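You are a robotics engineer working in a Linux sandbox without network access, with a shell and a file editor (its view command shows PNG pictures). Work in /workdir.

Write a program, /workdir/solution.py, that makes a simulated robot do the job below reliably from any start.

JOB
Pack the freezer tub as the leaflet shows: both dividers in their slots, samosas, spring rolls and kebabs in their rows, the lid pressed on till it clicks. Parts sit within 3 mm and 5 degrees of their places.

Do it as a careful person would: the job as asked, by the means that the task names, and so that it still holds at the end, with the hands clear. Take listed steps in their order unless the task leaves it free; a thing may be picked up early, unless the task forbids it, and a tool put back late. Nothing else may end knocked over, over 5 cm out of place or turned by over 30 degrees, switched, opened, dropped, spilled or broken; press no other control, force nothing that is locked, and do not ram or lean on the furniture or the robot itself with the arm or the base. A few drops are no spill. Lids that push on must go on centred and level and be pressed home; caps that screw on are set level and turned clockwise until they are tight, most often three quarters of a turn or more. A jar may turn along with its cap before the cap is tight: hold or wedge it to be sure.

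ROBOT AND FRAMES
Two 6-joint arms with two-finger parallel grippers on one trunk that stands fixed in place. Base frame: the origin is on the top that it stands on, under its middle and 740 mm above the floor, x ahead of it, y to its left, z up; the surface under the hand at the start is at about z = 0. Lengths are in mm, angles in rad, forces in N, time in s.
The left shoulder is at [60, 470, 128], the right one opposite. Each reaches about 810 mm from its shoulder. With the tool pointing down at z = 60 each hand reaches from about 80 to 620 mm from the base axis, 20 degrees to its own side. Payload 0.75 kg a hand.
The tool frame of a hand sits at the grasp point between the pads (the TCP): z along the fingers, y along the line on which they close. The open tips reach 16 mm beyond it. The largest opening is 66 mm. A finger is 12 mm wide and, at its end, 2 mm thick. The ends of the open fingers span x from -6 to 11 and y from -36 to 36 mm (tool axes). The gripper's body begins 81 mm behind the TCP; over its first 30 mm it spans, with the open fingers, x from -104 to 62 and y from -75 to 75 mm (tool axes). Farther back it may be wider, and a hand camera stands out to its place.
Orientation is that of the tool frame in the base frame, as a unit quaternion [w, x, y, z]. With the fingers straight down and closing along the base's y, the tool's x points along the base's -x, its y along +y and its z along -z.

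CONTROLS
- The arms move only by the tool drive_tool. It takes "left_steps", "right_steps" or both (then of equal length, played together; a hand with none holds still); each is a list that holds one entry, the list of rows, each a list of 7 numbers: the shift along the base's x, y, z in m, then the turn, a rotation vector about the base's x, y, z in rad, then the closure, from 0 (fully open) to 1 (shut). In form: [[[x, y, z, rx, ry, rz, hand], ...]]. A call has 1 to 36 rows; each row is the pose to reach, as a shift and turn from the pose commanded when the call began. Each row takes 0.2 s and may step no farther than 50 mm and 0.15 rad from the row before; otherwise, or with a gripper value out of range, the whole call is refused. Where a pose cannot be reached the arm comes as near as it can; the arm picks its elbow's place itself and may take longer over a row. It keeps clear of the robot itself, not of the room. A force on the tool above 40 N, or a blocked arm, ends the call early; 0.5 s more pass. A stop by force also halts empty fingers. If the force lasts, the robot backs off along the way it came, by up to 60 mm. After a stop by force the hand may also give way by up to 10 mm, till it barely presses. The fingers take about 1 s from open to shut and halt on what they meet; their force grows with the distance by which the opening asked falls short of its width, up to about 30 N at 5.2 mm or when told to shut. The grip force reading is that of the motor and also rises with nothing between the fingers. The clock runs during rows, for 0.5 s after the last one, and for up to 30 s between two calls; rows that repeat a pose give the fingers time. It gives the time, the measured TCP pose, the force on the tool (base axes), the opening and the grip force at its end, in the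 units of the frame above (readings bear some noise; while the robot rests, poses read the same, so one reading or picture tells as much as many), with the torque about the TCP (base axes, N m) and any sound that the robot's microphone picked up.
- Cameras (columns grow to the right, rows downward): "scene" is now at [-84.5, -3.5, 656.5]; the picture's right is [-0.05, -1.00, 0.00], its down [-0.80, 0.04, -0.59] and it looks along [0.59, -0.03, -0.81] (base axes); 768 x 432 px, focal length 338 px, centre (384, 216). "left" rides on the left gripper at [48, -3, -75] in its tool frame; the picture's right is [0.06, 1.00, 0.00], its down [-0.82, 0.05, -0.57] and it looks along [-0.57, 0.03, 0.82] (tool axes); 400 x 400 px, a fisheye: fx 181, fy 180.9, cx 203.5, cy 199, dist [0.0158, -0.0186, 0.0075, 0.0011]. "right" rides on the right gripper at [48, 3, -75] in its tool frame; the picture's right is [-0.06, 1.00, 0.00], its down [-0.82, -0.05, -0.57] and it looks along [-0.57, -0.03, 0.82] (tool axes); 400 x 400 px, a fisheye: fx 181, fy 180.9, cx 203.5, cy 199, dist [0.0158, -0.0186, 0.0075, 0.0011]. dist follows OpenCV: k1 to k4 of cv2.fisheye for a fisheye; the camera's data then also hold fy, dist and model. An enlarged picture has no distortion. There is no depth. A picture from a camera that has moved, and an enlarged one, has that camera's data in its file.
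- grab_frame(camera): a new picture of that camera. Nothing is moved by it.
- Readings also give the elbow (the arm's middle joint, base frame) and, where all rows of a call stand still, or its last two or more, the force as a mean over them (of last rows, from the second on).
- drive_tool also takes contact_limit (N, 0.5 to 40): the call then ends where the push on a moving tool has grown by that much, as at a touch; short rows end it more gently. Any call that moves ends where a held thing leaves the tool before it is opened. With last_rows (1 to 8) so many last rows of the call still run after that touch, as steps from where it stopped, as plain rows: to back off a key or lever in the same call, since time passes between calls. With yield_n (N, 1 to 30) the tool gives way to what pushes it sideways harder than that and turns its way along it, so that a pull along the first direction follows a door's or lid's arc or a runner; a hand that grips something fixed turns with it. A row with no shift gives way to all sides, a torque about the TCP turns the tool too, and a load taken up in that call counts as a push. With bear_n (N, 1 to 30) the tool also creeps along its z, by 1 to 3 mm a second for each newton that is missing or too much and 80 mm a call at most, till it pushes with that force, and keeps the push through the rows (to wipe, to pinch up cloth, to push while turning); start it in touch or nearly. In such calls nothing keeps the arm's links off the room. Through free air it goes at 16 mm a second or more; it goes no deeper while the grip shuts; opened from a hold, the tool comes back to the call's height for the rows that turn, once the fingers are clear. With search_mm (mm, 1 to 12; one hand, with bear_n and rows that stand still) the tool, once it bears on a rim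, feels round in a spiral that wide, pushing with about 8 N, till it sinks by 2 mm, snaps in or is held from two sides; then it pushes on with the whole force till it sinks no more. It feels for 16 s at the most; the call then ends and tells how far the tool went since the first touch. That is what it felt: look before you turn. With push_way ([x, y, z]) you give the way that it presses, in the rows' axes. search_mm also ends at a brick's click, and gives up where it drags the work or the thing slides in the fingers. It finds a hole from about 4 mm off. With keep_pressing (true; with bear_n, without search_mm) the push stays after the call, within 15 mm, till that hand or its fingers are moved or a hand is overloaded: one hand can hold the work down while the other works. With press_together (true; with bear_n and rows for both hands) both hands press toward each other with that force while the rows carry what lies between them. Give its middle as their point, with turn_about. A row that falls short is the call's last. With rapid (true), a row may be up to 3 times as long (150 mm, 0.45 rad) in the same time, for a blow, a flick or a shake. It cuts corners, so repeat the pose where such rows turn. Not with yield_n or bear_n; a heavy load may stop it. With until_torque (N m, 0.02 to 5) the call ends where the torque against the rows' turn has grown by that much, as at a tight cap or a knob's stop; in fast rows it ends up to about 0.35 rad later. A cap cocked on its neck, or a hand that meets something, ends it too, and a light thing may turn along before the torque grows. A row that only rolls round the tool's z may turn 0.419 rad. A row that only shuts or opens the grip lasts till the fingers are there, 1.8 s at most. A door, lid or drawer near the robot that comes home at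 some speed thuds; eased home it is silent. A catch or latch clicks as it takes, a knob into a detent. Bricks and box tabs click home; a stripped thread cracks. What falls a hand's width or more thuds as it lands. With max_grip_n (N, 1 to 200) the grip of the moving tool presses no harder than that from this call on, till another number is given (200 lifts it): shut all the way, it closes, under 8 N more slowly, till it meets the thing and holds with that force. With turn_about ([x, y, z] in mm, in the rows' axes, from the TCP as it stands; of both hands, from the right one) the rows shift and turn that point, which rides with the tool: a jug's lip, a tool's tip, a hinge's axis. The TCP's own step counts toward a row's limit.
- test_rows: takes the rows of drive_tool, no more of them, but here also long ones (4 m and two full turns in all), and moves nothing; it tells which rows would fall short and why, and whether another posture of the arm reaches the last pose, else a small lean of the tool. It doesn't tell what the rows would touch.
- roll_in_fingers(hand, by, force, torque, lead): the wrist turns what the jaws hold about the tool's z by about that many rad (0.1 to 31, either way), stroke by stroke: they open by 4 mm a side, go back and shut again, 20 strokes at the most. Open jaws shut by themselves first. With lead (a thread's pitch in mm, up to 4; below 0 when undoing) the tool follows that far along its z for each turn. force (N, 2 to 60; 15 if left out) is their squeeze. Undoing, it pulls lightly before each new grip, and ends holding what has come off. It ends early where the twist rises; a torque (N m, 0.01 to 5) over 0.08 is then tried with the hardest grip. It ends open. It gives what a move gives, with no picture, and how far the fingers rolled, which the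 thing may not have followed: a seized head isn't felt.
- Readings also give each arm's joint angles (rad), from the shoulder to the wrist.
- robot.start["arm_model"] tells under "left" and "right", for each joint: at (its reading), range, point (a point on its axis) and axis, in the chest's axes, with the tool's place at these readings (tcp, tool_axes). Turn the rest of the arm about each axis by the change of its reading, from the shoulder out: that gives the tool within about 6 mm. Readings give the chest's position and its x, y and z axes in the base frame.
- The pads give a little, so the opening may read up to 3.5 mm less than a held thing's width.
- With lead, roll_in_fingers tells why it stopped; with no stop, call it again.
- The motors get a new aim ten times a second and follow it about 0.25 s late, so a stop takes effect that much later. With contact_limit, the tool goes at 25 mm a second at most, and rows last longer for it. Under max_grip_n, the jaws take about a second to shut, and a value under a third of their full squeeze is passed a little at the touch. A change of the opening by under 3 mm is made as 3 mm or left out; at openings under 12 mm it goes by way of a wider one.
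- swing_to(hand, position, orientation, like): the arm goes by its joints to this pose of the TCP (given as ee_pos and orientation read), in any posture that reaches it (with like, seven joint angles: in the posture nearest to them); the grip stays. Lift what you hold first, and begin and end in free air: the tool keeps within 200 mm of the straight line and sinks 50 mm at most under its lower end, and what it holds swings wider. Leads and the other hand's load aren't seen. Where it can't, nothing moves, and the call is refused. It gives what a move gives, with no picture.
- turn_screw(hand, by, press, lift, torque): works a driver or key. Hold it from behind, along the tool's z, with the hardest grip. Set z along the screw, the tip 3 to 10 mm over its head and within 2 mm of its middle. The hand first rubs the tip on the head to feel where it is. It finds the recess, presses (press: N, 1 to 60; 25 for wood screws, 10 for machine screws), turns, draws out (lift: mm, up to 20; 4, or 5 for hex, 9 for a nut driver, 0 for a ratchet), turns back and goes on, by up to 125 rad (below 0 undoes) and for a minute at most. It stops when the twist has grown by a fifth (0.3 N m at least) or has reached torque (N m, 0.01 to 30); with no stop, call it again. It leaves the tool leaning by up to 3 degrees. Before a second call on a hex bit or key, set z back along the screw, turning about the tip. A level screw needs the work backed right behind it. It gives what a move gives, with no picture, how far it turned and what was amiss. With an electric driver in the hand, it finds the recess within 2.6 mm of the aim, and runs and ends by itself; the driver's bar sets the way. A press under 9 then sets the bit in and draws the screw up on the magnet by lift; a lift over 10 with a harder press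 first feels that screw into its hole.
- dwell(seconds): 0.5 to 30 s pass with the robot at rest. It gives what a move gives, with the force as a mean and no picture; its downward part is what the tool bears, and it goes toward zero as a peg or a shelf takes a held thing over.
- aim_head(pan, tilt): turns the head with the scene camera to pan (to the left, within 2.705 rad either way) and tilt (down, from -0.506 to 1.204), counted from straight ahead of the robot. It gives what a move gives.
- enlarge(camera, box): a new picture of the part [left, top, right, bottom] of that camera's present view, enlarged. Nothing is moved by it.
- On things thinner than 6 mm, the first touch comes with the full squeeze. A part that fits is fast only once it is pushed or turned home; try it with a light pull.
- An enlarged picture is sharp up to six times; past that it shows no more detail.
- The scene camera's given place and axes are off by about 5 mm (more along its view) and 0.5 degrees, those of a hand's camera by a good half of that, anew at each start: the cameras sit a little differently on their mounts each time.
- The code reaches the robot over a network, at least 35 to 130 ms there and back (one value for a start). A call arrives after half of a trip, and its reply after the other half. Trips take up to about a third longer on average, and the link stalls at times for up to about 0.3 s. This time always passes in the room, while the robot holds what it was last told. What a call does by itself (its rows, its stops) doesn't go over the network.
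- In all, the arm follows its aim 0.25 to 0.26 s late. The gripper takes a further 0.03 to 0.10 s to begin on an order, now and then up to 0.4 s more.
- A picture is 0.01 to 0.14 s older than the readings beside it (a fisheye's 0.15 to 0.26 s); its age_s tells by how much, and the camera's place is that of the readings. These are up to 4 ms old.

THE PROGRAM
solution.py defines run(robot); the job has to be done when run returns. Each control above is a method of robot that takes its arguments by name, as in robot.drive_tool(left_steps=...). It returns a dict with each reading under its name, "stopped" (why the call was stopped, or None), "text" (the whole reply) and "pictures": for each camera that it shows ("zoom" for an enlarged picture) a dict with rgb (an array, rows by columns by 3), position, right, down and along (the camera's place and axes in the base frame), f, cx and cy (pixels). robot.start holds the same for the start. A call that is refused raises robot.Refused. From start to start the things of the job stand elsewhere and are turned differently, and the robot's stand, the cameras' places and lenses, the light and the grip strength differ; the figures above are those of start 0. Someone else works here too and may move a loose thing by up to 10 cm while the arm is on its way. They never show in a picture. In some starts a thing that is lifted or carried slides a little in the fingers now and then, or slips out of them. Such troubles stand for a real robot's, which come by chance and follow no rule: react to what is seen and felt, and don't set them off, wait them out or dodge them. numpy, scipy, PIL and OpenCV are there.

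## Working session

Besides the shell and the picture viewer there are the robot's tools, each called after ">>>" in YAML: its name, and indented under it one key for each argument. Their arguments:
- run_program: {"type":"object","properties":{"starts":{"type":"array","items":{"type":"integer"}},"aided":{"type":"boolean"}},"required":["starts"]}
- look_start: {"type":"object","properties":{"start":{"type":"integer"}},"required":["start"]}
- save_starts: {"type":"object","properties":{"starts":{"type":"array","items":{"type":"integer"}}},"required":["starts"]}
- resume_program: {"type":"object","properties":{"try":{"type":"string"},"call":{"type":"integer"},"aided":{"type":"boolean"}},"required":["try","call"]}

Start 0 reads:
time: 0.0
left_ee_pos: [354.7, 468.3, 258.9]
left_orientation: [-0.007, 0.0, 1.0, 0.002]
left_force: [-0.2, -0.4, 0.2]
left_torque: [0.02, -0.01, 0.0]
left_gripper_width: 65.9
left_grasp_force: 0.0
left_joint angles: [0.007, -0.201, 0.0, 1.688, -0.003, 1.669, 0.007]
left_elbow: [59.2, 470.0, 434.1]
right_ee_pos: [395.1, -470.4, 203.1]
right_orientation: [-0.007, -0.002, 1.0, -0.001]
right_force: [-0.4, 0.7, 0.3]
right_torque: [0.01, -0.01, -0.03]
right_gripper_width: 65.9
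right_grasp_force: 0.1
right_joint angles: [0.0, -0.066, 0.0, 1.731, -0.002, 1.492, -0.003]
right_elbow: [99.9, -470.0, 431.1]
chest position: [0.1, -0.2, 128.0]
chest axes: [[1.0, 0.0, 0.0], [0.0, 1.0, 0.0], [0.0, 0.0, 1.0]]
head pan, tilt: [-0.047, 0.935]
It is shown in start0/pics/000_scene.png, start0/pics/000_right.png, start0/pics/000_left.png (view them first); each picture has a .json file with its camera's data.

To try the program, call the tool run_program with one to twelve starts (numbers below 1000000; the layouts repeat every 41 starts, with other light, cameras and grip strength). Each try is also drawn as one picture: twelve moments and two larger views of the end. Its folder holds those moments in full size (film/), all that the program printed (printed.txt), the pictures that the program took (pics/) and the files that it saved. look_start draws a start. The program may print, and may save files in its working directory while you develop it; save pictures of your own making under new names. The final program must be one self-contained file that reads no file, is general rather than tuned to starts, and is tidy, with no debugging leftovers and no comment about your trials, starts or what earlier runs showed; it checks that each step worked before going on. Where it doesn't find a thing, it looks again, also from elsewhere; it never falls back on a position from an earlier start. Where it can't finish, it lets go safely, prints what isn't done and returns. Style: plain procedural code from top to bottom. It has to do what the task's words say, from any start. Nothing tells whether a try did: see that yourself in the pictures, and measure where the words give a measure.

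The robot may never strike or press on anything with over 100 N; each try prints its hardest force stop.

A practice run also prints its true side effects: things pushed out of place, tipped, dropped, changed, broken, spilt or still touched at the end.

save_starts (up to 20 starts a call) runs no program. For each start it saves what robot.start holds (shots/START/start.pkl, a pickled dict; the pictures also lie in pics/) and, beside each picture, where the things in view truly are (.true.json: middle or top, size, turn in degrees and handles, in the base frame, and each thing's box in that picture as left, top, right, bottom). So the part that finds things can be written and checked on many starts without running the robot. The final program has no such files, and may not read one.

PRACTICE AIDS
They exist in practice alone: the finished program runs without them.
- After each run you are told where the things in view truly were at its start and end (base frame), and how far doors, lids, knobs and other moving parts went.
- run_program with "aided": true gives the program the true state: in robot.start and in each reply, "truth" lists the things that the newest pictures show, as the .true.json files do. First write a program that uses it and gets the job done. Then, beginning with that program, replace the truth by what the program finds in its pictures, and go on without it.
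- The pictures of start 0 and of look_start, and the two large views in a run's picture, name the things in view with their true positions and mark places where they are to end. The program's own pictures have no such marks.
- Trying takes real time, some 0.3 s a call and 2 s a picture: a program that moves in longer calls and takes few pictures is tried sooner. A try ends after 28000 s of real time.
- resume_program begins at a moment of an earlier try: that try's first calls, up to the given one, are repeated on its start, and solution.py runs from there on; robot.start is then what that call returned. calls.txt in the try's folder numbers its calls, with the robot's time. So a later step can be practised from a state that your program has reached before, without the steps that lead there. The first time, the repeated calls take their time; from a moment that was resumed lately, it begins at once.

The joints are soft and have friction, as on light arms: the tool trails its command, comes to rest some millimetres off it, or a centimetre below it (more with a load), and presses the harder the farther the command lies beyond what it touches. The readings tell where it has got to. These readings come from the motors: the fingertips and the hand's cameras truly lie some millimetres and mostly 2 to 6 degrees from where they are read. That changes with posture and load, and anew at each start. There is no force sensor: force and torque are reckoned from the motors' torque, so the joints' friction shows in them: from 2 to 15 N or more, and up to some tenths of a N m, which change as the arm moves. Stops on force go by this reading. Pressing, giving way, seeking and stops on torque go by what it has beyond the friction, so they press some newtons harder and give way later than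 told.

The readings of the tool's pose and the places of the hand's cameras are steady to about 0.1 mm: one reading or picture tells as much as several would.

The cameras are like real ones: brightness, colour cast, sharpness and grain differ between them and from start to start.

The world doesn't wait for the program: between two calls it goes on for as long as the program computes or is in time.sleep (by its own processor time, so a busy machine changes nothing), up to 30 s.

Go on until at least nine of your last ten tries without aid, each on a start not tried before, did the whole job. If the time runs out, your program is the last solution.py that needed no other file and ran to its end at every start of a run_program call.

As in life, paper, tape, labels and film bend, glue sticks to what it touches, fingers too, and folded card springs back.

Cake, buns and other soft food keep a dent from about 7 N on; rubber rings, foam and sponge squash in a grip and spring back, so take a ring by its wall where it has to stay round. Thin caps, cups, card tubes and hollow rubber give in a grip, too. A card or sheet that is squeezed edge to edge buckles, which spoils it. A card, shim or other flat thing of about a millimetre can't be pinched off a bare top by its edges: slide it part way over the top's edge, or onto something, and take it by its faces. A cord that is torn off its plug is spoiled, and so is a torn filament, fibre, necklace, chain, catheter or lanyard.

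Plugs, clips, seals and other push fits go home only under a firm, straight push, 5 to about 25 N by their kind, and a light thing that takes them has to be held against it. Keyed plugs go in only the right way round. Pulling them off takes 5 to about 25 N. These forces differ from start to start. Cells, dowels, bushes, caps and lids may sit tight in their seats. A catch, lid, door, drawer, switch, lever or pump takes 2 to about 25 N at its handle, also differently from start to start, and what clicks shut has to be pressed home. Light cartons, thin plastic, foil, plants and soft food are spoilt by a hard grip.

```bash
cd /workdir; ls -laR . | head -50; nproc; free -g; python3 -c "import numpy, scipy, cv2, PIL; print(numpy.__version__, scipy.__version__, cv2.__version__, PIL.__version__)"; python3 --version
```

```text
.:
total 16
drwxr-xr-x  4 agent agent 4096 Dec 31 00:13 .
drwxr-xr-x 22 root  root  4096 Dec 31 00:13 ..
drwxr-xr-x  2 agent agent 4096 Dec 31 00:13 pics
drwxr-xr-x  3 agent agent 4096 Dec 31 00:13 start0

./pics:
total 8
drwxr-xr-x 2 agent agent 4096 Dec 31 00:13 .
drwxr-xr-x 4 agent agent 4096 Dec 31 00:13 ..

./start0:
total 12
drwxr-xr-x 3 agent agent 4096 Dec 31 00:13 .
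drwxr-xr-x 4 agent agent 4096 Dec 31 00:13 ..
drwxr-xr-x 2 agent agent 4096 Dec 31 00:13 pics

./start0/pics:
total 896
drwxr-xr-x 2 agent agent   4096 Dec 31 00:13 .
drwxr-xr-x 3 agent agent   4096 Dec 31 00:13 ..
-rw-r--r-- 1 agent agent    269 Jan  1  1970 000_left.json
-rw-r--r-- 1 agent agent 192252 Jan  1  1970 000_left.png
-rw-r--r-- 1 agent agent    273 Jan  1  1970 000_right.json
-rw-r--r-- 1 agent agent 224586 Jan  1  1970 000_right.png
-rw-r--r-- 1 agent agent    195 Jan  1  1970 000_scene.json
-rw-r--r-- 1 agent agent 476294 Jan  1  1970 000_scene.png
2
               total        used        free      shared  buff/cache   available
Mem:               3           0           3           0           0           3
Swap:              0           0           0
2.3.5 1.16.1 4.12.0 12.3.0
Python 3.13.15
```

View /workdir/start0/pics/000_scene.png

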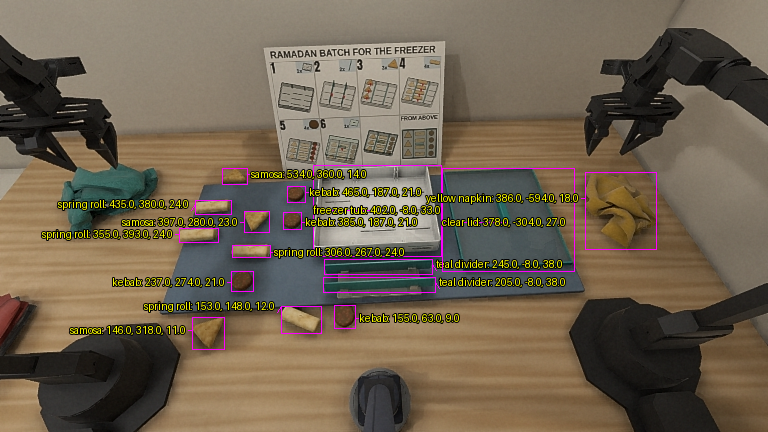

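View /workdir/start0/pics/000_right.png

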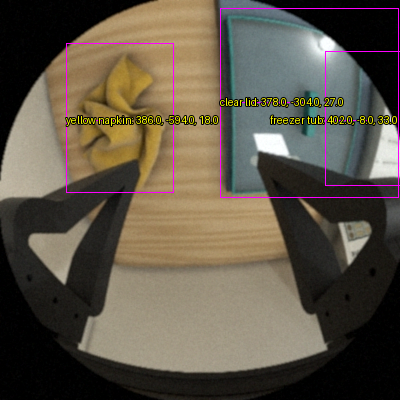

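View /workdir/start0/pics/000_left.png

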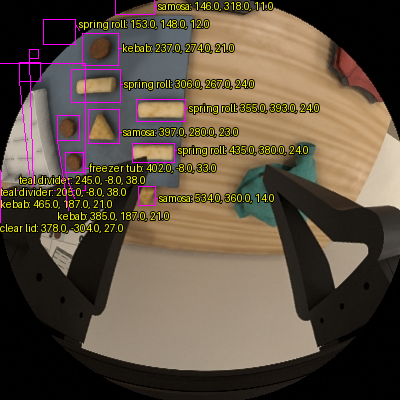

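>>> save_starts:
  starts: [0,1,2,3,4,5,6,7,8,9,10,11,12,13,14,15,16,17,18,19]

```text
shots/0: start.pkl, pics/000_scene.true.json, pics/000_right.true.json, pics/000_left.true.json
shots/1: start.pkl, pics/000_scene.true.json, pics/000_right.true.json, pics/000_left.true.json
shots/2: start.pkl, pics/000_scene.true.json, pics/000_right.true.json, pics/000_left.true.json
shots/3: start.pkl, pics/000_scene.true.json, pics/000_right.true.json, pics/000_left.true.json
shots/4: start.pkl, pics/000_scene.true.json, pics/000_right.true.json, pics/000_left.true.json
shots/5: start.pkl, pics/000_scene.true.json, pics/000_right.true.json, pics/000_left.true.json
shots/6: start.pkl, pics/000_scene.true.json, pics/000_right.true.json, pics/000_left.true.json
shots/7: start.pkl, pics/000_scene.true.json, pics/000_right.true.json, pics/000_left.true.json
shots/8: start.pkl, pics/000_scene.true.json, pics/000_right.true.json, pics/000_left.true.json
shots/9: start.pkl, pics/000_scene.true.json, pics/000_right.true.json, pics/000_left.true.json
shots/10: start.pkl, pics/000_scene.true.json, pics/000_right.true.json, pics/000_left.true.json
shots/11: start.pkl, pics/000_scene.true.json, pics/000_right.true.json, pics/000_left.true.json
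shots/12: start.pkl, pics/000_scene.true.json, pics/000_right.true.json, pics/000_left.true.json
shots/13: start.pkl, pics/000_scene.true.json, pics/000_right.true.json, pics/000_left.true.json
shots/14: start.pkl, pics/000_scene.true.json, pics/000_right.true.json, pics/000_left.true.json
shots/15: start.pkl, pics/000_scene.true.json, pics/000_right.true.json, pics/000_left.true.json
shots/16: start.pkl, pics/000_scene.true.json, pics/000_right.true.json, pics/000_left.true.json
shots/17: start.pkl, pics/000_scene.true.json, pics/000_right.true.json, pics/000_left.true.json
shots/18: start.pkl, pics/000_scene.true.json, pics/000_right.true.json, pics/000_left.true.json
shots/19: start.pkl, pics/000_scene.true.json, pics/000_right.true.json, pics/000_left.true.json
```

```bash
cd /workdir; cat start0/pics/*.json; ls -R shots | head -30; cat shots/0/pics/*scene*.true.json
```

```text
{"position": [308.4, 465.9, 335.0], "right": [-0.062, 0.9981, 0.0045], "down": [0.8241, 0.0487, 0.5643], "along": [0.563, 0.0386, -0.8256], "f": 181.0, "cx": 203.5, "cy": 199.0, "fy": 180.9, "dist": [0.0158, -0.0186, 0.0075, 0.0011], "model": "fisheye", "age_s": 0.185}{"position": [348.5, -468.1, 279.5], "right": [0.0548, 0.9985, -0.0022], "down": [0.8247, -0.044, 0.5638], "along": [0.5629, -0.0327, -0.8259], "f": 181.0, "cx": 203.5, "cy": 199.0, "fy": 180.9, "dist": [0.0158, -0.0186, 0.0075, 0.0011], "model": "fisheye", "age_s": 0.239}{"position": [-84.5, -3.5, 656.5], "right": [-0.0469, -0.9989, 0.0], "down": [-0.8045, 0.0378, -0.5927], "along": [0.5921, -0.0278, -0.8054], "f": 337.6, "cx": 384.0, "cy": 216.0, "age_s": 0.037}shots:
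0
1
10
11
12
13
14
15
16
17
18
19
2
3
4
5
6
7
8
9

shots/0:
pics
start.pkl

shots/0/pics:
000_left.json
000_left.png
000_left.true.json
{"time_s": 0.0, "things": [{"name": "freezer tub", "centre": [402.0, -8.0, 33.0], "size": [270.0, 226.0, 42.0], "yaw": -90.0, "tilt": 0, "foot_top_z": [12.0, 54.0], "box": [313, 165, 441, 256]}, {"name": "teal divider", "centre": [245.0, -8.0, 38.0], "size": [219.0, 3.0, 36.0], "yaw": -90.0, "tilt": 0, "foot_top_z": [20.0, 56.0], "box": [324, 259, 432, 274]}, {"name": "teal divider", "centre": [205.0, -8.0, 38.0], "size": [219.0, 3.0, 36.0], "yaw": -90.0, "tilt": 0, "foot_top_z": [20.0, 56.0], "box": [323, 277, 435, 292]}, {"name": "samosa", "centre": [146.0, 318.0, 11.0], "size": [60.0, 53.0, 21.0], "yaw": -133.0, "tilt": 0, "foot_top_z": [0.0, 21.0], "box": [192, 317, 224, 349]}, {"name": "samosa", "centre": [397.0, 280.0, 23.0], "size": [60.0, 53.0, 21.0], "yaw": -31.0, "tilt": 0, "foot_top_z": [12.0, 33.0], "box": [244, 211, 269, 232]}, {"name": "samosa", "centre": [534.0, 360.0, 14.0], "size": [60.0, 53.0, 21.0], "yaw": 36.0, "tilt": 13, "foot_top_z": [-2.0, 31.0], "box": [222, 168, 247, 184]}, {"name": "spring roll", "centre": [435.0, 380.0, 24.0], "size": [78.0, 27.0, 23.0], "yaw": -87.0, "tilt": 0, "foot_top_z": [12.0, 35.0], "box": [195, 200, 231, 214]}, {"name": "spring roll", "centre": [355.0, 393.0, 24.0], "size": [78.0, 27.0, 23.0], "yaw": -88.0, "tilt": 0, "foot_top_z": [12.0, 35.0], "box": [179, 228, 218, 242]}, {"name": "spring roll", "centre": [153.0, 148.0, 12.0], "size": [78.0, 27.0, 23.0], "yaw": -115.0, "tilt": 0, "foot_top_z": [0.0, 23.0], "box": [281, 306, 321, 333]}, {"name": "spring roll", "centre": [306.0, 267.0, 24.0], "size": [78.0, 27.0, 23.0], "yaw": -93.0, "tilt": 0, "foot_top_z": [12.0, 35.0], "box": [232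, 245, 270, 257]}, {"name": "kebab", "centre": [465.0, 187.0, 21.0], "size": [41.0, 41.0, 18.0], "yaw": -90.0, "tilt": 0, "foot_top_z": [12.0, 30.0], "box": [287, 186, 305, 202]}, {"name": "kebab", "centre": [385.0, 187.0, 21.0], "size": [41.0, 41.0, 18.0], "yaw": -20.0, "tilt": 0, "foot_top_z": [12.0, 30.0], "box": [283, 212, 301, 229]}, {"name": "kebab", "centre": [155.0, 63.0, 9.0], "size": [41.0, 41.0, 18.0], "yaw": 179.0, "tilt": 0, "foot_top_z": [0.0, 18.0], "box": [334, 305, 355, 328]}, {"name": "kebab", "centre": [237.0, 274.0, 21.0], "size": [41.0, 41.0, 18.0], "yaw": -31.0, "tilt": 0, "foot_top_z": [12.0, 30.0], "box": [231, 271, 253, 291]}, {"name": "clear lid", "centre": [378.0, -304.0, 27.0], "size": [278.0, 234.0, 29.0], "yaw": 0.0, "tilt": 0, "foot_top_z": [12.0, 41.0], "box": [442, 168, 574, 271]}, {"name": "yellow napkin", "centre": [386.0, -594.0, 18.0], "corners": [[276.0, -567.0, 5.0], [483.0, -660.0, 1.0], [501.0, -579.0, 2.0], [272.0, -558.0, 13.0]], "top_z": 78.0, "own_corners": [[355.0, -617.0, 1.0], [272.0, -558.0, 13.0], [461.0, -622.0, 18.0], [483.0, -660.0, 1.0]], "lies_open": 0.2, "box": [585, 172, 656, 249]}]}
```

```bash
cd /workdir; python3 -c "
import json,pickle
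for s in range(20):
    t=json.load(open(f'shots/{s}/pics/000_scene.true.json'))
    print('---',s)
    for o in t['things']:
        print('  ',o['name'],o.get('centre'),o.get('size'),o.get('yaw'),o.get('tilt'), {k:v for k,v in o.items() if k not in ('name','centre','size','yaw','tilt','box','foot_top_z','corners','own_corners','lies_open','top_z')} or '')
" | head -230
python3 -c "
import pickle
d=pickle.load(open('/workdir/shots/0/start.pkl','rb'))
for k,v in d.items():
    if k!='pictures': print(k, repr(v)[:2500])
print({k:list(v.keys()) for k,v in d['pictures'].items()})
"
```

```text
--- 0
   freezer tub [402.0, -8.0, 33.0] [270.0, 226.0, 42.0] -90.0 0 
   teal divider [245.0, -8.0, 38.0] [219.0, 3.0, 36.0] -90.0 0 
   teal divider [205.0, -8.0, 38.0] [219.0, 3.0, 36.0] -90.0 0 
   samosa [146.0, 318.0, 11.0] [60.0, 53.0, 21.0] -133.0 0 
   samosa [397.0, 280.0, 23.0] [60.0, 53.0, 21.0] -31.0 0 
   samosa [534.0, 360.0, 14.0] [60.0, 53.0, 21.0] 36.0 13 
   spring roll [435.0, 380.0, 24.0] [78.0, 27.0, 23.0] -87.0 0 
   spring roll [355.0, 393.0, 24.0] [78.0, 27.0, 23.0] -88.0 0 
   spring roll [153.0, 148.0, 12.0] [78.0, 27.0, 23.0] -115.0 0 
   spring roll [306.0, 267.0, 24.0] [78.0, 27.0, 23.0] -93.0 0 
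   kebab [465.0, 187.0, 21.0] [41.0, 41.0, 18.0] -90.0 0 
   kebab [385.0, 187.0, 21.0] [41.0, 41.0, 18.0] -20.0 0 
   kebab [155.0, 63.0, 9.0] [41.0, 41.0, 18.0] 179.0 0 
   kebab [237.0, 274.0, 21.0] [41.0, 41.0, 18.0] -31.0 0 
   clear lid [378.0, -304.0, 27.0] [278.0, 234.0, 29.0] 0.0 0 
   yellow napkin [386.0, -594.0, 18.0] None None None 
--- 1
   freezer tub [402.0, -8.0, 33.0] [270.0, 226.0, 42.0] -90.0 0 
   teal divider [245.0, -8.0, 38.0] [219.0, 3.0, 36.0] -90.0 0 
   teal divider [205.0, -8.0, 38.0] [219.0, 3.0, 36.0] -90.0 0 
   samosa [136.0, 288.0, 11.0] [60.0, 53.0, 21.0] 169.0 0 
   samosa [517.0, 362.0, 23.0] [60.0, 53.0, 21.0] -157.0 0 
   samosa [513.0, 268.0, 23.0] [60.0, 53.0, 21.0] 149.0 0 
   spring roll [435.0, 380.0, 24.0] [78.0, 27.0, 23.0] -87.0 0 
   spring roll [365.0, 380.0, 24.0] [78.0, 27.0, 23.0] -94.0 0 
   spring roll [279.0, 332.0, 24.0] [78.0, 27.0, 23.0] -106.0 0 
   spring roll [165.0, 164.0, 20.0] [78.0, 27.0, 23.0] 136.0 17 
   kebab [482.0, 170.0, 21.0] [41.0, 41.0, 18.0] 137.0 0 
   kebab [385.0, 187.0, 21.0] [41.0, 41.0, 18.0] -20.0 0 
   kebab [140.0, 75.0, 9.0] [41.0, 41.0, 18.0] 149.0 0 
   kebab [282.0, 206.0, 21.0] [41.0, 41.0, 18.0] -99.0 0 
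   clear lid [340.0, -339.0, 27.0] [278.0, 234.0, 29.0] 14.0 0 
   yellow napkin [386.0, -594.0, 18.0] None None None 
--- 2
   freezer tub [402.0, -8.0, 33.0] [270.0, 226.0, 42.0] -90.0 0 
   teal divider [245.0, -8.0, 38.0] [219.0, 3.0, 36.0] -90.0 0 
   teal divider [205.0, -8.0, 38.0] [219.0, 3.0, 36.0] -90.0 0 
   samosa [253.0, 276.0, 23.0] [60.0, 53.0, 21.0] -82.0 0 
   samosa [366.0, 291.0, 23.0] [60.0, 53.0, 21.0] 27.0 0 
   samosa [468.0, 317.0, 23.0] [60.0, 53.0, 21.0] 77.0 0 
   spring roll [516.0, 419.0, 24.0] [78.0, 27.0, 23.0] -102.0 0 
   spring roll [552.0, 287.0, 12.0] [78.0, 27.0, 23.0] 107.0 0 
   spring roll [271.0, 386.0, 24.0] [78.0, 27.0, 23.0] -88.0 0 
   spring roll [132.0, 306.0, 12.0] [78.0, 27.0, 23.0] 61.0 180 
   kebab [465.0, 187.0, 21.0] [41.0, 41.0, 18.0] -90.0 0 
   kebab [396.0, 173.0, 21.0] [41.0, 41.0, 18.0] -112.0 0 
   kebab [116.0, 177.0, 9.0] [41.0, 41.0, 18.0] 69.0 0 
   kebab [140.0, 22.0, 9.0] [41.0, 41.0, 18.0] -119.0 0 
   clear lid [309.0, -293.0, 27.0] [278.0, 234.0, 29.0] 180.0 0 
   yellow napkin [386.0, -594.0, 18.0] None None None 
--- 3
   freezer tub [405.0, -145.0, 33.0] [270.0, 226.0, 42.0] -90.0 0 
   teal divider [245.0, -108.0, 38.0] [219.0, 3.0, 36.0] -90.0 0 
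   teal divider [205.0, -108.0, 38.0] [219.0, 3.0, 36.0] -90.0 0 
   samosa [224.0, 210.0, 23.0] [60.0, 53.0, 21.0] 124.0 0 
   samosa [359.0, 211.0, 23.0] [60.0, 53.0, 21.0] -4.0 0 
   samosa [453.0, 176.0, 23.0] [60.0, 53.0, 21.0] -86.0 0 
   spring roll [486.0, 302.0, 24.0] [78.0, 27.0, 23.0] 110.0 0 
   spring roll [365.0, 305.0, 24.0] [78.0, 27.0, 23.0] 166.0 0 
   spring roll [295.0, 280.0, 24.0] [78.0, 27.0, 23.0] -88.0 0 
   spring roll [133.0, 273.0, 12.0] [78.0, 27.0, 23.0] -118.0 0 
   kebab [465.0, 87.0, 21.0] [41.0, 41.0, 18.0] -90.0 0 
   kebab [385.0, 87.0, 21.0] [41.0, 41.0, 18.0] -20.0 0 
   kebab [135.0, 152.0, 9.0] [41.0, 41.0, 18.0] -115.0 0 
   kebab [137.0, 45.0, 9.0] [41.0, 41.0, 18.0] 170.0 0 
   clear lid [305.0, -446.0, 27.0] [278.0, 234.0, 29.0] 85.0 0 
   yellow napkin [386.0, -694.0, 18.0] None None None 
--- 4
   freezer tub [402.0, -58.0, 33.0] [270.0, 226.0, 42.0] -90.0 0 
   teal divider [245.0, -58.0, 38.0] [219.0, 3.0, 36.0] -90.0 0 
   teal divider [205.0, -58.0, 38.0] [219.0, 3.0, 36.0] -90.0 0 
   samosa [126.0, 314.0, 11.0] [60.0, 53.0, 21.0] -37.0 0 
   samosa [353.0, 223.0, 23.0] [60.0, 53.0, 21.0] -102.0 0 
   samosa [453.0, 226.0, 23.0] [60.0, 53.0, 21.0] -86.0 0 
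   spring roll [396.0, 335.0, 24.0] [78.0, 27.0, 23.0] 143.0 0 
   spring roll [538.0, 255.0, 19.0] [78.0, 27.0, 23.0] 55.0 38 
   spring roll [272.0, 359.0, 24.0] [78.0, 27.0, 23.0] -91.0 0 
   spring roll [288.0, 154.0, 24.0] [78.0, 27.0, 23.0] 180.0 0 
   kebab [454.0, 136.0, 21.0] [41.0, 41.0, 18.0] 93.0 0 
   kebab [385.0, 137.0, 21.0] [41.0, 41.0, 18.0] -20.0 0 
   kebab [155.0, 209.0, 9.0] [41.0, 41.0, 18.0] -139.0 0 
   kebab [199.0, 101.0, 21.0] [41.0, 41.0, 18.0] -63.0 0 
   clear lid [350.0, -350.0, 27.0] [278.0, 234.0, 29.0] 0.0 0 
   yellow napkin [386.0, -644.0, 18.0] None None None 
--- 5
   freezer tub [402.0, -58.0, 33.0] [270.0, 226.0, 42.0] -90.0 0 
   teal divider [245.0, -58.0, 38.0] [219.0, 3.0, 36.0] -90.0 0 
   teal divider [205.0, -58.0, 38.0] [219.0, 3.0, 36.0] -90.0 0 
   samosa [139.0, 337.0, 11.0] [60.0, 53.0, 21.0] -31.0 0 
   samosa [538.0, 282.0, 13.0] [60.0, 53.0, 21.0] 46.0 9 
   samosa [381.0, 238.0, 23.0] [60.0, 53.0, 21.0] -61.0 0 
   spring roll [435.0, 330.0, 24.0] [78.0, 27.0, 23.0] -87.0 0 
   spring roll [365.0, 330.0, 24.0] [78.0, 27.0, 23.0] -94.0 0 
   spring roll [119.0, 160.0, 12.0] [78.0, 27.0, 23.0] -155.0 0 
   spring roll [231.0, 370.0, 24.0] [78.0, 27.0, 23.0] 81.0 0 
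   kebab [465.0, 137.0, 21.0] [41.0, 41.0, 18.0] -90.0 0 
   kebab [345.0, 153.0, 21.0] [41.0, 41.0, 18.0] -11.0 0 
   kebab [233.0, 270.0, 21.0] [41.0, 41.0, 18.0] 172.0 0 
   kebab [145.0, 22.0, 9.0] [41.0, 41.0, 18.0] -31.0 0 
   clear lid [325.0, -396.0, 27.0] [278.0, 234.0, 29.0] 10.0 0 
   yellow napkin [386.0, -644.0, 18.0] None None None 
--- 6
   freezer tub [402.0, -8.0, 33.0] [270.0, 226.0, 42.0] -90.0 0 
   teal divider [245.0, -8.0, 38.0] [219.0, 3.0, 36.0] -90.0 0 
   teal divider [205.0, -8.0, 38.0] [219.0, 3.0, 36.0] -90.0 0 
   samosa [112.0, 287.0, 11.0] [60.0, 53.0, 21.0] 76.0 0 
   samosa [353.0, 273.0, 23.0] [60.0, 53.0, 21.0] -102.0 0 
   samosa [452.0, 304.0, 23.0] [60.0, 53.0, 21.0] -172.0 0 
   spring roll [515.0, 335.0, 24.0] [78.0, 27.0, 23.0] -84.0 0 
   spring roll [368.0, 395.0, 24.0] [78.0, 27.0, 23.0] -179.0 0 
   spring roll [257.0, 173.0, 24.0] [78.0, 27.0, 23.0] -15.0 0 
   spring roll [187.0, 293.0, 24.0] [78.0, 27.0, 23.0] 76.0 0 
   kebab [464.0, 171.0, 21.0] [41.0, 41.0, 18.0] -135.0 0 
   kebab [340.0, 168.0, 21.0] [41.0, 41.0, 18.0] -77.0 0 
   kebab [149.0, 99.0, 9.0] [41.0, 41.0, 18.0] -49.0 0 
   kebab [206.0, 390.0, 21.0] [41.0, 41.0, 18.0] -102.0 0 
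   clear lid [350.0, -300.0, 27.0] [278.0, 234.0, 29.0] 0.0 0 
   yellow napkin [386.0, -594.0, 18.0] None None None 
--- 7
   freezer tub [402.0, -58.0, 33.0] [270.0, 226.0, 42.0] -90.0 0 
   teal divider [245.0, -58.0, 38.0] [219.0, 3.0, 36.0] -90.0 0 
   teal divider [205.0, -58.0, 38.0] [219.0, 3.0, 36.0] -90.0 0 
   samosa [293.0, 340.0, 23.0] [60.0, 53.0, 21.0] -99.0 0 
   samosa [353.0, 223.0, 23.0] [60.0, 53.0, 21.0] -102.0 0 
   samosa [453.0, 226.0, 23.0] [60.0, 53.0, 21.0] -86.0 0 
   spring roll [450.0, 344.0, 24.0] [78.0, 27.0, 23.0] -37.0 0 
   spring roll [541.0, 318.0, 19.0] [78.0, 27.0, 23.0] -55.0 30 
   spring roll [130.0, 139.0, 12.0] [78.0, 27.0, 23.0] -36.0 0 
   spring roll [204.0, 377.0, 24.0] [78.0, 27.0, 23.0] -47.0 0 
   kebab [482.0, 135.0, 21.0] [41.0, 41.0, 18.0] 4.0 0 
   kebab [409.0, 129.0, 21.0] [41.0, 41.0, 18.0] -143.0 0 
   kebab [232.0, 163.0, 21.0] [41.0, 41.0, 18.0] -113.0 0 
   kebab [120.0, 58.0, 9.0] [41.0, 41.0, 18.0] -86.0 0 
   clear lid [316.0, -403.0, 27.0] [278.0, 234.0, 29.0] -169.0 0 
   yellow napkin [386.0, -644.0, 18.0] None None None 
--- 8
   freezer tub [401.0, -109.0, 33.0] [270.0, 226.0, 42.0] -91.0 0 
   teal divider [244.0, -107.0, 38.0] [219.0, 3.0, 36.0] -91.0 0 
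   teal divider [204.0, -106.0, 38.0] [219.0, 3.0, 36.0] -91.0 0 
   samosa [233.0, 200.0, 23.0] [60.0, 53.0, 21.0] -120.0 0 
   samosa [383.0, 185.0, 23.0] [60.0, 53.0, 21.0] 98.0 0 
   samosa [565.0, 222.0, 10.0] [60.0, 53.0, 21.0] -136.0 177 
   spring roll [516.0, 298.0, 24.0] [78.0, 27.0, 23.0] 31.0 0 
   spring roll [395.0, 276.0, 24.0] [78.0, 27.0, 23.0] -25.0 0 
   spring roll [176.0, 305.0, 22.0] [78.0, 27.0, 23.0] -153.0 19 
   spring roll [113.0, 57.0, 12.0] [78.0, 27.0, 23.0] -135.0 0 
   kebab [466.0, 86.0, 21.0] [41.0, 41.0, 18.0] -91.0 0 
   kebab [386.0, 87.0, 21.0] [41.0, 41.0, 18.0] -21.0 0 
   kebab [195.0, 92.0, 21.0] [41.0, 41.0, 18.0] -8.0 0 
   kebab [155.0, 208.0, 9.0] [41.0, 41.0, 18.0] 65.0 0 
   clear lid [346.0, -400.0, 27.0] [278.0, 234.0, 29.0] -1.0 0 
   yellow napkin [386.0, -694.0, 18.0] None None None 
--- 9
   freezer tub [402.0, -108.0, 33.0] [270.0, 226.0, 42.0] -90.0 0 
   teal divider [245.0, -108.0, 38.0] [219.0, 3.0, 36.0] -90.0 0 
   teal divider [205.0, -108.0, 38.0] [219.0, 3.0, 36.0] -90.0 0 
   samosa [147.0, 339.0, 11.0] [60.0, 53.0, 21.0] 10.0 6 
   samosa [369.0, 168.0, 23.0] [60.0, 53.0, 21.0] -122.0 0 
   samosa [504.0, 174.0, 23.0] [60.0, 53.0, 21.0] 28.0 0 
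   spring roll [455.0, 264.0, 24.0] [78.0, 27.0, 23.0] -6.0 0 
   spring roll [365.0, 280.0, 24.0] [78.0, 27.0, 23.0] -94.0 0 
   spring roll [295.0, 280.0, 24.0] [78.0, 27.0, 23.0] -88.0 0 
   spring roll [231.0, 154.0, 24.0] [78.0, 27.0, 23.0] -18.0 0 
   kebab [465.0, 87.0, 21.0] [41.0, 41.0, 18.0] -90.0 0 
   kebab [365.0, 69.0, 21.0] [41.0, 41.0, 18.0] 128.0 0 
   kebab [270.0, 75.0, 21.0] [41.0, 41.0, 18.0] -156.0 0 
   kebab [150.0, 115.0, 9.0] [41.0, 41.0, 18.0] 65.0 0 
   clear lid [308.0, -435.0, 27.0] [278.0, 234.0, 29.0] 109.0 0 
   yellow napkin [386.0, -694.0, 18.0] None None None 
--- 10
   freezer tub [402.0, -108.0, 33.0] [270.0, 226.0, 42.0] -90.0 0 
   teal divider [245.0, -108.0, 38.0] [219.0, 3.0, 36.0] -90.0 0 
   teal divider [205.0, -108.0, 38.0] [219.0, 3.0, 36.0] -90.0 0 
   samosa [223.0, 153.0, 23.0] [60.0, 53.0, 21.0] -154.0 0 
   samosa [541.0, 222.0, 12.0] [60.0, 53.0, 21.0] -176.0 21 
   samosa [535.0, 308.0, 13.0] [60.0, 53.0, 21.0] -11.0 33 
   spring roll [436.0, 177.0, 24.0] [78.0, 27.0, 23.0] -176.0 0 
   spring roll [364.0, 262.0, 24.0] [78.0, 27.0, 23.0] 177.0 0 
   spring roll [270.0, 260.0, 24.0] [78.0, 27.0, 23.0] 25.0 0 
   spring roll [172.0, 252.0, 21.0] [78.0, 27.0, 23.0] 135.0 21 
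   kebab [465.0, 117.0, 21.0] [41.0, 41.0, 18.0] 91.0 0 
   kebab [359.0, 101.0, 21.0] [41.0, 41.0, 18.0] 106.0 0 
   kebab [201.0, 49.0, 21.0] [41.0, 41.0, 18.0] 130.0 0 
   kebab [136.0, -78.0, 9.0] [41.0, 41.0, 18.0] -103.0 0 
   clear lid [350.0, -436.0, 27.0] [278.0, 234.0, 29.0] -104.0 0 
   yellow napkin [386.0, -694.0, 18.0] None None None 
--- 11
   freezer tub [402.0, -108.0, 33.0] [270.0, 226.0, 42.0] -90.0 0 
   teal divider [245.0, -108.0, 38.0] [219.0, 3.0, 36.0] -90.0 0 
   teal divider [205.0, -108.0, 38.0] [219.0, 3.0, 36.0] -90.0 0 
   samosa [157.0, 329.0, 14.0] [60.0, 53.0, 21.0] -98.0 12 
   samosa [539.0, 208.0, 13.0] [60.0, 53.0, 21.0] -35.0 30 
   samosa [375.0, 186.0, 23.0] [60.0, 53.0, 21.0] 146.0 0 
   spring roll [480.0, 298.0, 24.0] [78.0, 27.0, 23.0] -97.0 0 
   spring roll [363.0, 300.0, 24.0] [78.0, 27.0, 23.0] 128.0 0 
   spring roll [245.0, 302.0, 24.0] [78.0, 27.0, 23.0] 63.0 0 
   spring roll [183.0, 81.0, 24.0] [78.0, 27.0, 23.0] 116.0 0 
   kebab [465.0, 87.0, 21.0] [41.0, 41.0, 18.0] -90.0 0 
   kebab [355.0, 88.0, 21.0] [41.0, 41.0, 18.0] -44.0 0 
   kebab [131.0, -16.0, 9.0] [41.0, 41.0, 18.0] -121.0 0 
   kebab [256.0, 158.0, 21.0] [41.0, 41.0, 18.0] 112.0 0 
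   clear lid [310.0, -416.0, 27.0] [278.0, 234.0, 29.0] 92.0 0 
   teal t-shirt [495.0, 556.0, 28.0] None None None {'neck': [395.0, 577.0, 2.0]}
--- 12
   freezer tub [402.0, -8.0, 33.0] [270.0, 226.0, 42.0] -90.0 0 
   teal divider [245.0, -8.0, 38.0] [219.0, 3.0, 36.0] -90.0 0 
   teal divider [205.0, -8.0, 38.0] [219.0, 3.0, 36.0] -90.0 0 
   samosa [107.0, 211.0, 11.0] [60.0, 53.0, 21.0] -3.0 0 
   samosa [353.0, 273.0, 23.0] [60.0, 53.0, 21.0] -102.0 0 
   samosa [453.0, 276.0, 23.0] [60.0, 53.0, 21.0] -86.0 0 
   spring roll [426.0, 360.0, 24.0] [78.0, 27.0, 23.0] 45.0 0 
   spring roll [551.0, 295.0, 12.0] [78.0, 27.0, 23.0] 121.0 0 
   spring roll [270.0, 352.0, 24.0] [78.0, 27.0, 23.0] 3.0 0 
   spring roll [184.0, 278.0, 24.0] [78.0, 27.0, 23.0] 109.0 0 
   kebab [496.0, 195.0, 21.0] [41.0, 41.0, 18.0] 129.0 0 
   kebab [385.0, 187.0, 21.0] [41.0, 41.0, 18.0] -20.0 0 
   kebab [144.0, 134.0, 9.0] [41.0, 41.0, 18.0] 77.0 0 
   kebab [260.0, 207.0, 21.0] [41.0, 41.0, 18.0] -94.0 0 
   clear lid [335.0, -322.0, 27.0] [278.0, 234.0, 29.0] 26.0 0 
   yellow napkin [386.0, -594.0, 18.0] None None None 
--- 13
   freezer tub [402.0, -58.0, 33.0] [270.0, 226.0, 42.0] -90.0 0 
   teal divider [245.0, -58.0, 38.0] [219.0, 3.0, 36.0] -90.0 0 
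   teal divider [205.0, -58.0, 38.0] [219.0, 3.0, 36.0] -90.0 0 
   samosa [131.0, 80.0, 11.0] [60.0, 53.0, 21.0] -33.0 0 
   samosa [353.0, 223.0, 23.0] [60.0, 53.0, 21.0] -102.0 0 
   samosa [453.0, 226.0, 23.0] [60.0, 53.0, 21.0] -86.0 0 
   spring roll [370.0, 362.0, 24.0] [78.0, 27.0, 23.0] 140.0 0 
   spring roll [540.0, 296.0, 19.0] [78.0, 27.0, 23.0] 149.0 14 
stopped None
text 'time: 0.0\nleft_ee_pos: [354.7, 468.3, 258.9]\nleft_orientation: [-0.007, 0.0, 1.0, 0.002]\nleft_force: [-0.2, -0.4, 0.2]\nleft_torque: [0.02, -0.01, 0.0]\nleft_gripper_width: 65.9\nleft_grasp_force: 0.0\nleft_joint angles: [0.007, -0.201, 0.0, 1.688, -0.003, 1.669, 0.007]\nleft_elbow: [59.2, 470.0, 434.1]\nright_ee_pos: [395.1, -470.4, 203.1]\nright_orientation: [-0.007, -0.002, 1.0, -0.001]\nright_force: [-0.4, 0.7, 0.3]\nright_torque: [0.01, -0.01, -0.03]\nright_gripper_width: 65.9\nright_grasp_force: 0.1\nright_joint angles: [0.0, -0.066, 0.0, 1.731, -0.002, 1.492, -0.003]\nright_elbow: [99.9, -470.0, 431.1]\nchest position: [0.1, -0.2, 128.0]\nchest axes: [[1.0, 0.0, 0.0], [0.0, 1.0, 0.0], [0.0, 0.0, 1.0]]\nhead pan, tilt: [-0.047, 0.935]'
time 0.0
left_ee_pos [354.7, 468.3, 258.9]
left_orientation [-0.007, 0.0, 1.0, 0.002]
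left_force [-0.2, -0.4, 0.2]
left_torque [0.02, -0.01, 0.0]
left_gripper_width 65.9
left_grasp_force 0.0
left_joint angles [0.007, -0.201, 0.0, 1.688, -0.003, 1.669, 0.007]
left_elbow [59.2, 470.0, 434.1]
right_ee_pos [395.1, -470.4, 203.1]
right_orientation [-0.007, -0.002, 1.0, -0.001]
right_force [-0.4, 0.7, 0.3]
right_torque [0.01, -0.01, -0.03]
right_gripper_width 65.9
right_grasp_force 0.1
right_joint angles [0.0, -0.066, 0.0, 1.731, -0.002, 1.492, -0.003]
right_elbow [99.9, -470.0, 431.1]
chest position [0.1, -0.2, 128.0]
chest axes [[1.0, 0.0, 0.0], [0.0, 1.0, 0.0], [0.0, 0.0, 1.0]]
head pan, tilt [-0.047, 0.935]
arm_model {'left': {'at': [0.00768, -0.20036, 0.0, 1.68843, -0.00262, 1.66871, 0.00733], 'range': [[-3.05433, 3.05433], [-1.81514, 1.22173], [0.0, 0.0], [0.03491, 3.10669], [-3.05433, 3.05433], [-1.8326, 2.19911], [-3.05433, 3.05433]], 'point': [[60.0, 470.0, -48.0], [60.0, 470.0, 0.0], [60.0, 470.0, 0.0], [58.6, 470.0, 305.9], [257.9, 468.5, 322.4], [357.6, 467.7, 330.7], [356.0, 468.0, 226.0]], 'axis': [[0.0, 0.0, -1.0], [0.0076, 1.0, 0.0], [0.0, 0.0, 0.0], [0.0076, 1.0, 0.0], [-0.9965, 0.0076, -0.0828], [0.0074, 1.0, 0.0026], [0.015, -0.0027, 0.9999]], 'slides': [False, False, False, False, False, False, False], 'tcp': [354.7, 468.3, 131.0], 'tool_axes': [[-0.9999, -0.0007, 0.0142], [-0.0007, 1.0, 0.0028], [-0.0142, 0.0027, -0.9999]]}, 'right': {'at': [0.00035, -0.06632, 0.0, 1.73172, -0.00227, 1.49173, -0.00349], 'range': [[-3.05433, 3.05433], [-1.81514, 1.22173], [0.0, 0.0], [0.03491, 3.10669], [-3.05433, 3.05433], [-1.8326, 2.19911], [-3.05433, 3.05433]], 'point': [[60.0, -470.0, -48.0], [60.0, -470.0, 0.0], [60.0, -470.0, 0.0], [99.5, -470.0, 303.3], [298.6, -469.9, 284.4], [398.2, -469.9, 275.0], [396.6, -470.1, 170.3]], 'axis': [[0.0, 0.0, 1.0],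 [-0.0004, 1.0, 0.0], [0.0, 0.0, 0.0], [-0.0004, 1.0, 0.0], [0.9955, 0.0004, -0.0944], [-0.0007, 1.0, -0.0023], [-0.0155, -0.0023, -0.9999]], 'slides': [False, False, False, False, False, False, False], 'tcp': [395.2, -470.3, 75.3], 'tool_axes': [[-0.9999, -0.0032, 0.0147], [-0.0033, 1.0, -0.0023], [-0.0147, -0.0023, -0.9999]]}}
{'scene': ['position', 'right', 'down', 'along', 'f', 'cx', 'cy', 'age_s', 'rgb'], 'right': ['position', 'right', 'down', 'along', 'f', 'cx', 'cy', 'fy', 'dist', 'model', 'age_s', 'rgb'], 'left': ['position', 'right', 'down', 'along', 'f', 'cx', 'cy', 'fy', 'dist', 'model', 'age_s', 'rgb']}Exception ignored on flushing sys.stdout:
BrokenPipeError: [Errno 32] Broken pipe
```

```bash
cd /workdir; mkdir -p tmp; python3 -c "
from PIL import Image
for k in range(2):
    W=Image.new('RGB',(768*2,432*3))
    for i in range(6):
        W.paste(Image.open(f'shots/{k*6+i}/pics/000_scene.png'),((i%2)*768,(i//2)*432))
    W.save(f'tmp/m{k}.png')
"
```

```text
(no output)
```

View /workdir/tmp/m0.png

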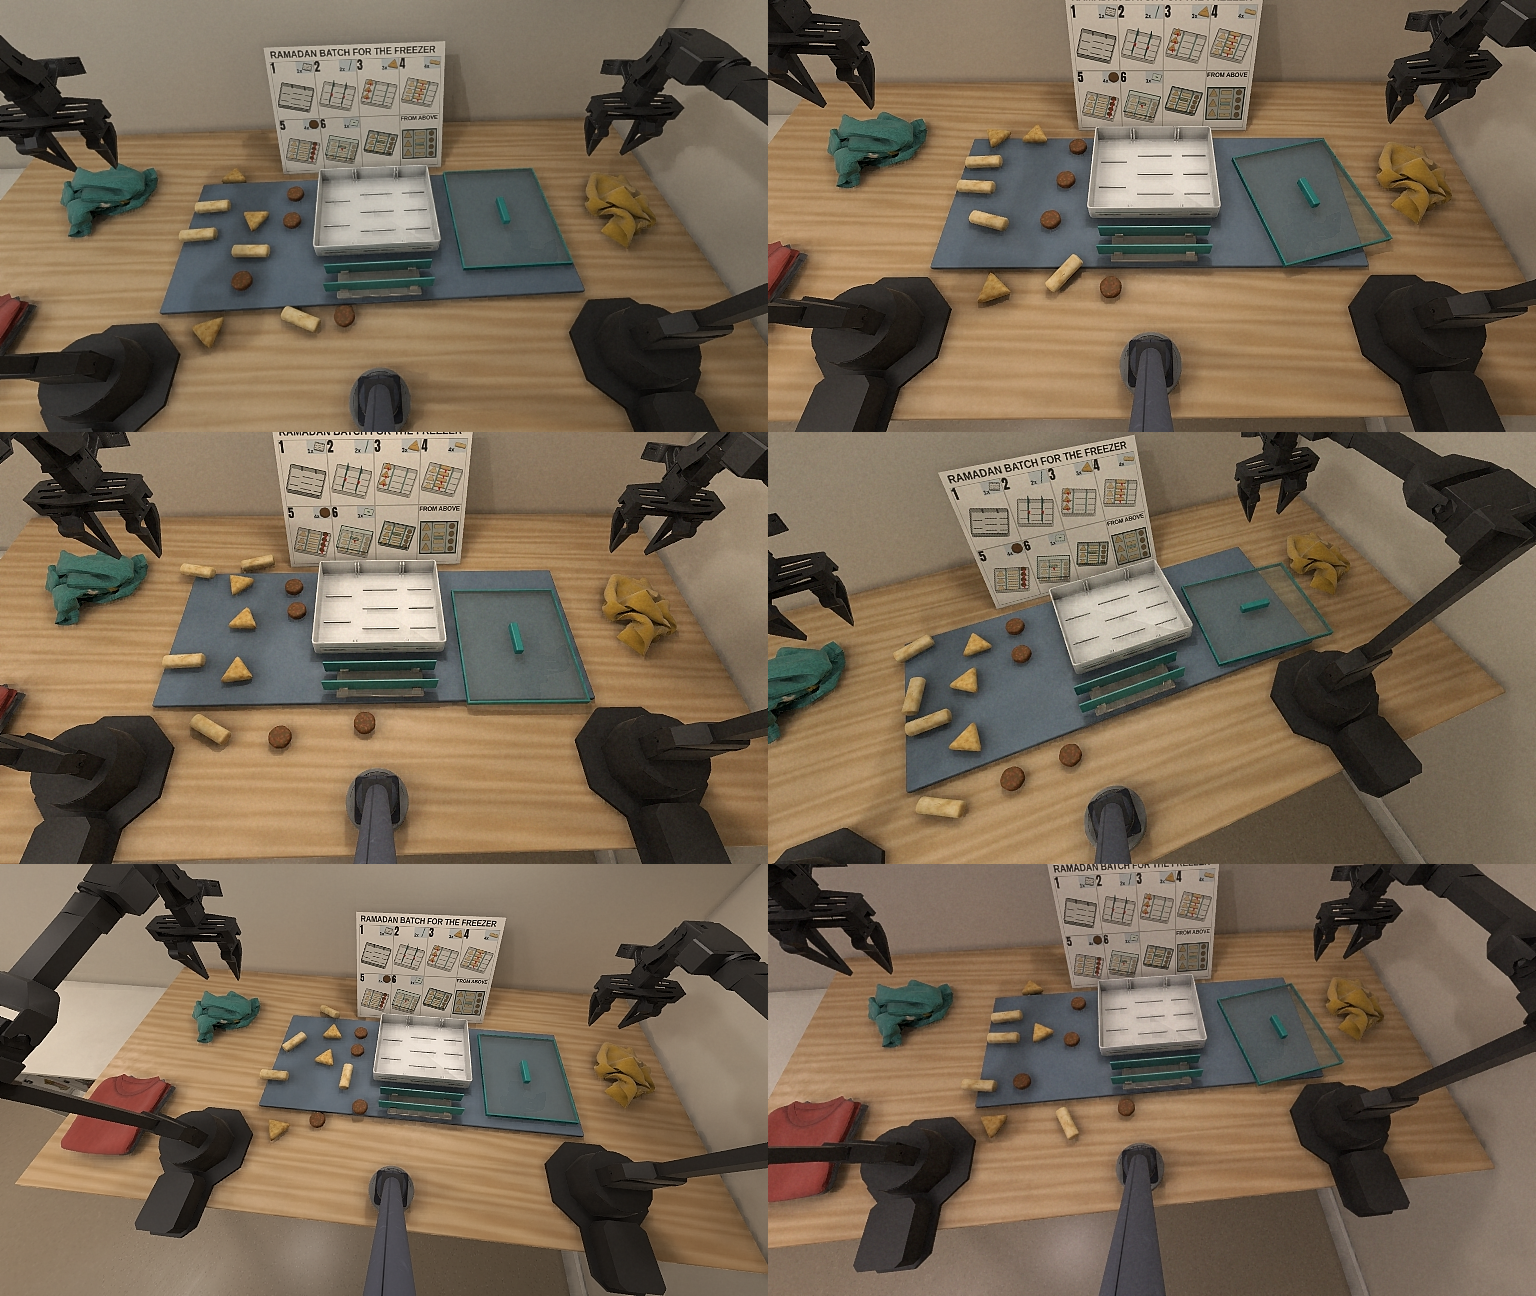

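View /workdir/tmp/m1.png

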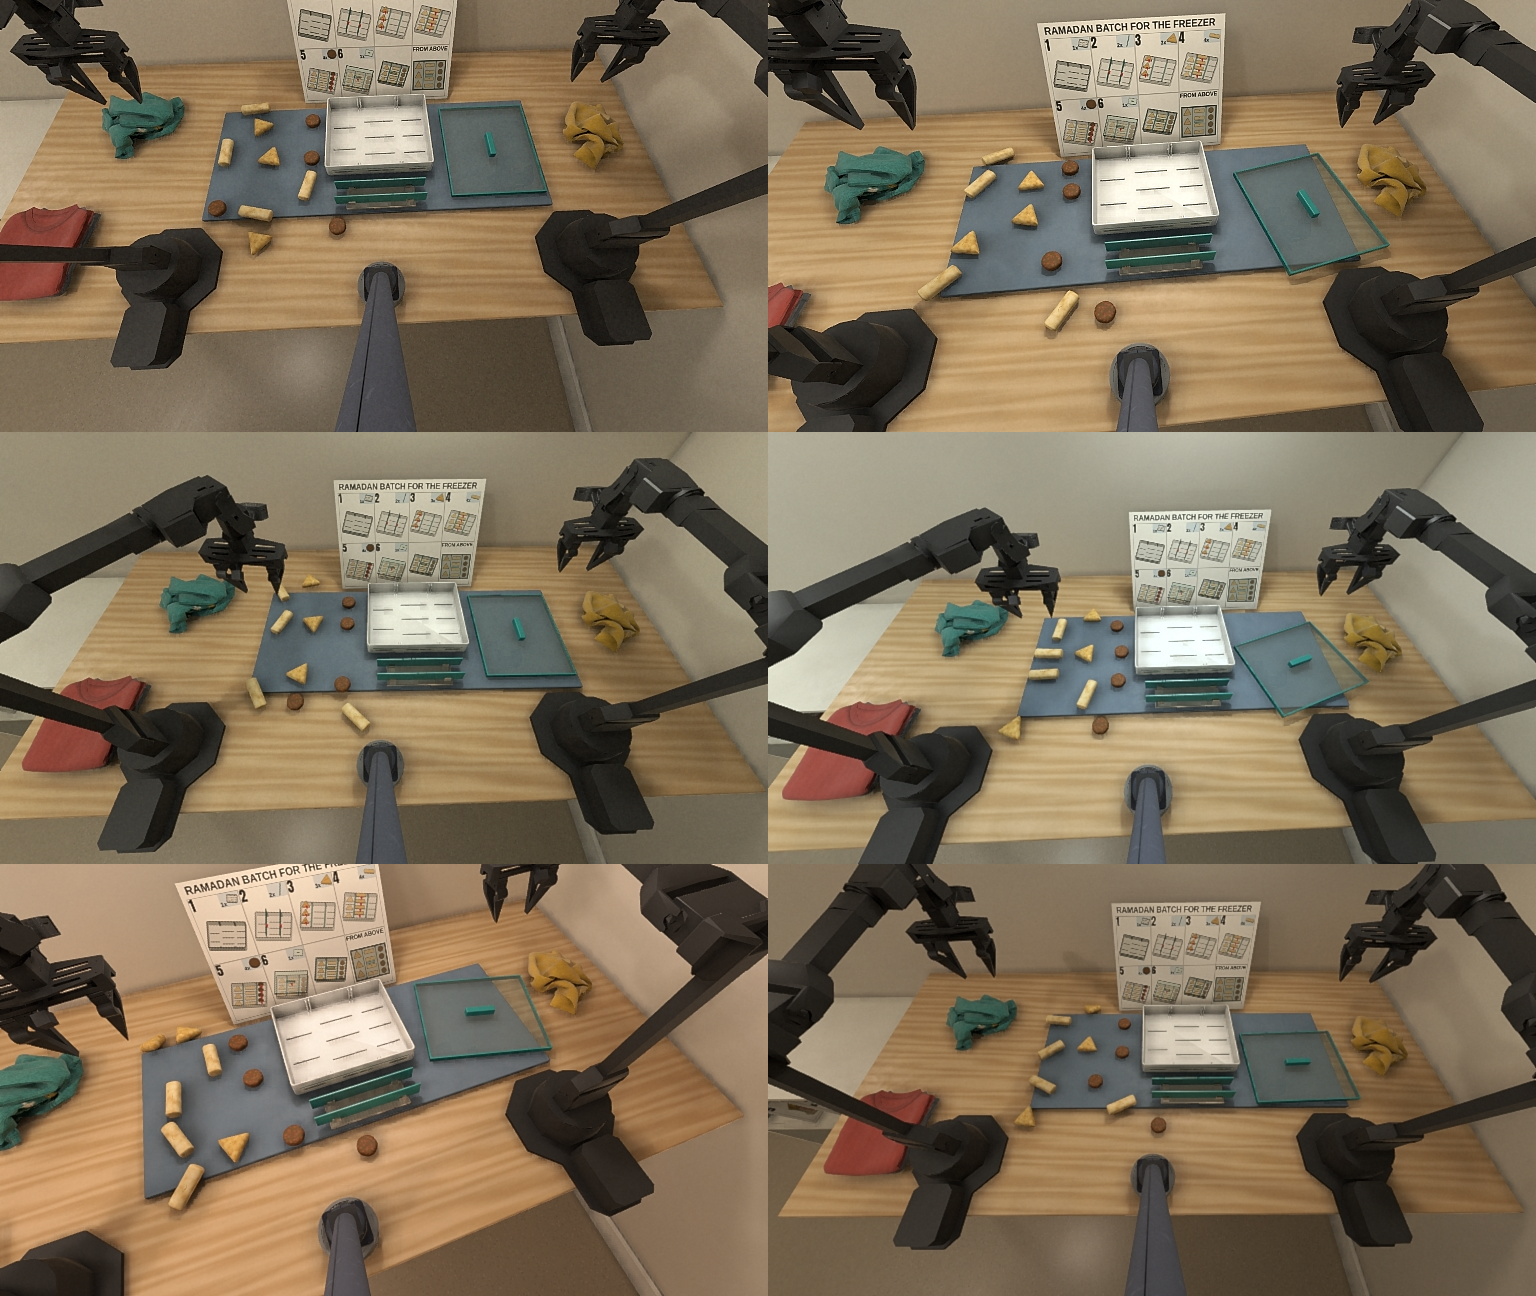

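```bash
cd /workdir; cat > solution.py <<'EOF'
import numpy as np
def run(robot):
    for box in ([255,35,455,175],[262,55,362,115],[350,55,450,115],[272,110,372,170],[352,110,452,170],[395,115,450,165],[305,155,450,260],[315,250,445,305],[435,160,590,280],[170,160,320,300],[180,295,370,355]):
        r=robot.enlarge(camera="scene",box=box)
        z=r["pictures"]["zoom"]
        print(box,z["rgb"].shape,{k:v for k,v in z.items() if k!="rgb"})
    print(r["text"])
    print(r.keys())
    print(robot.start.get("truth"))
    print(dir(robot))
EOF
```

```text
(no output)
```

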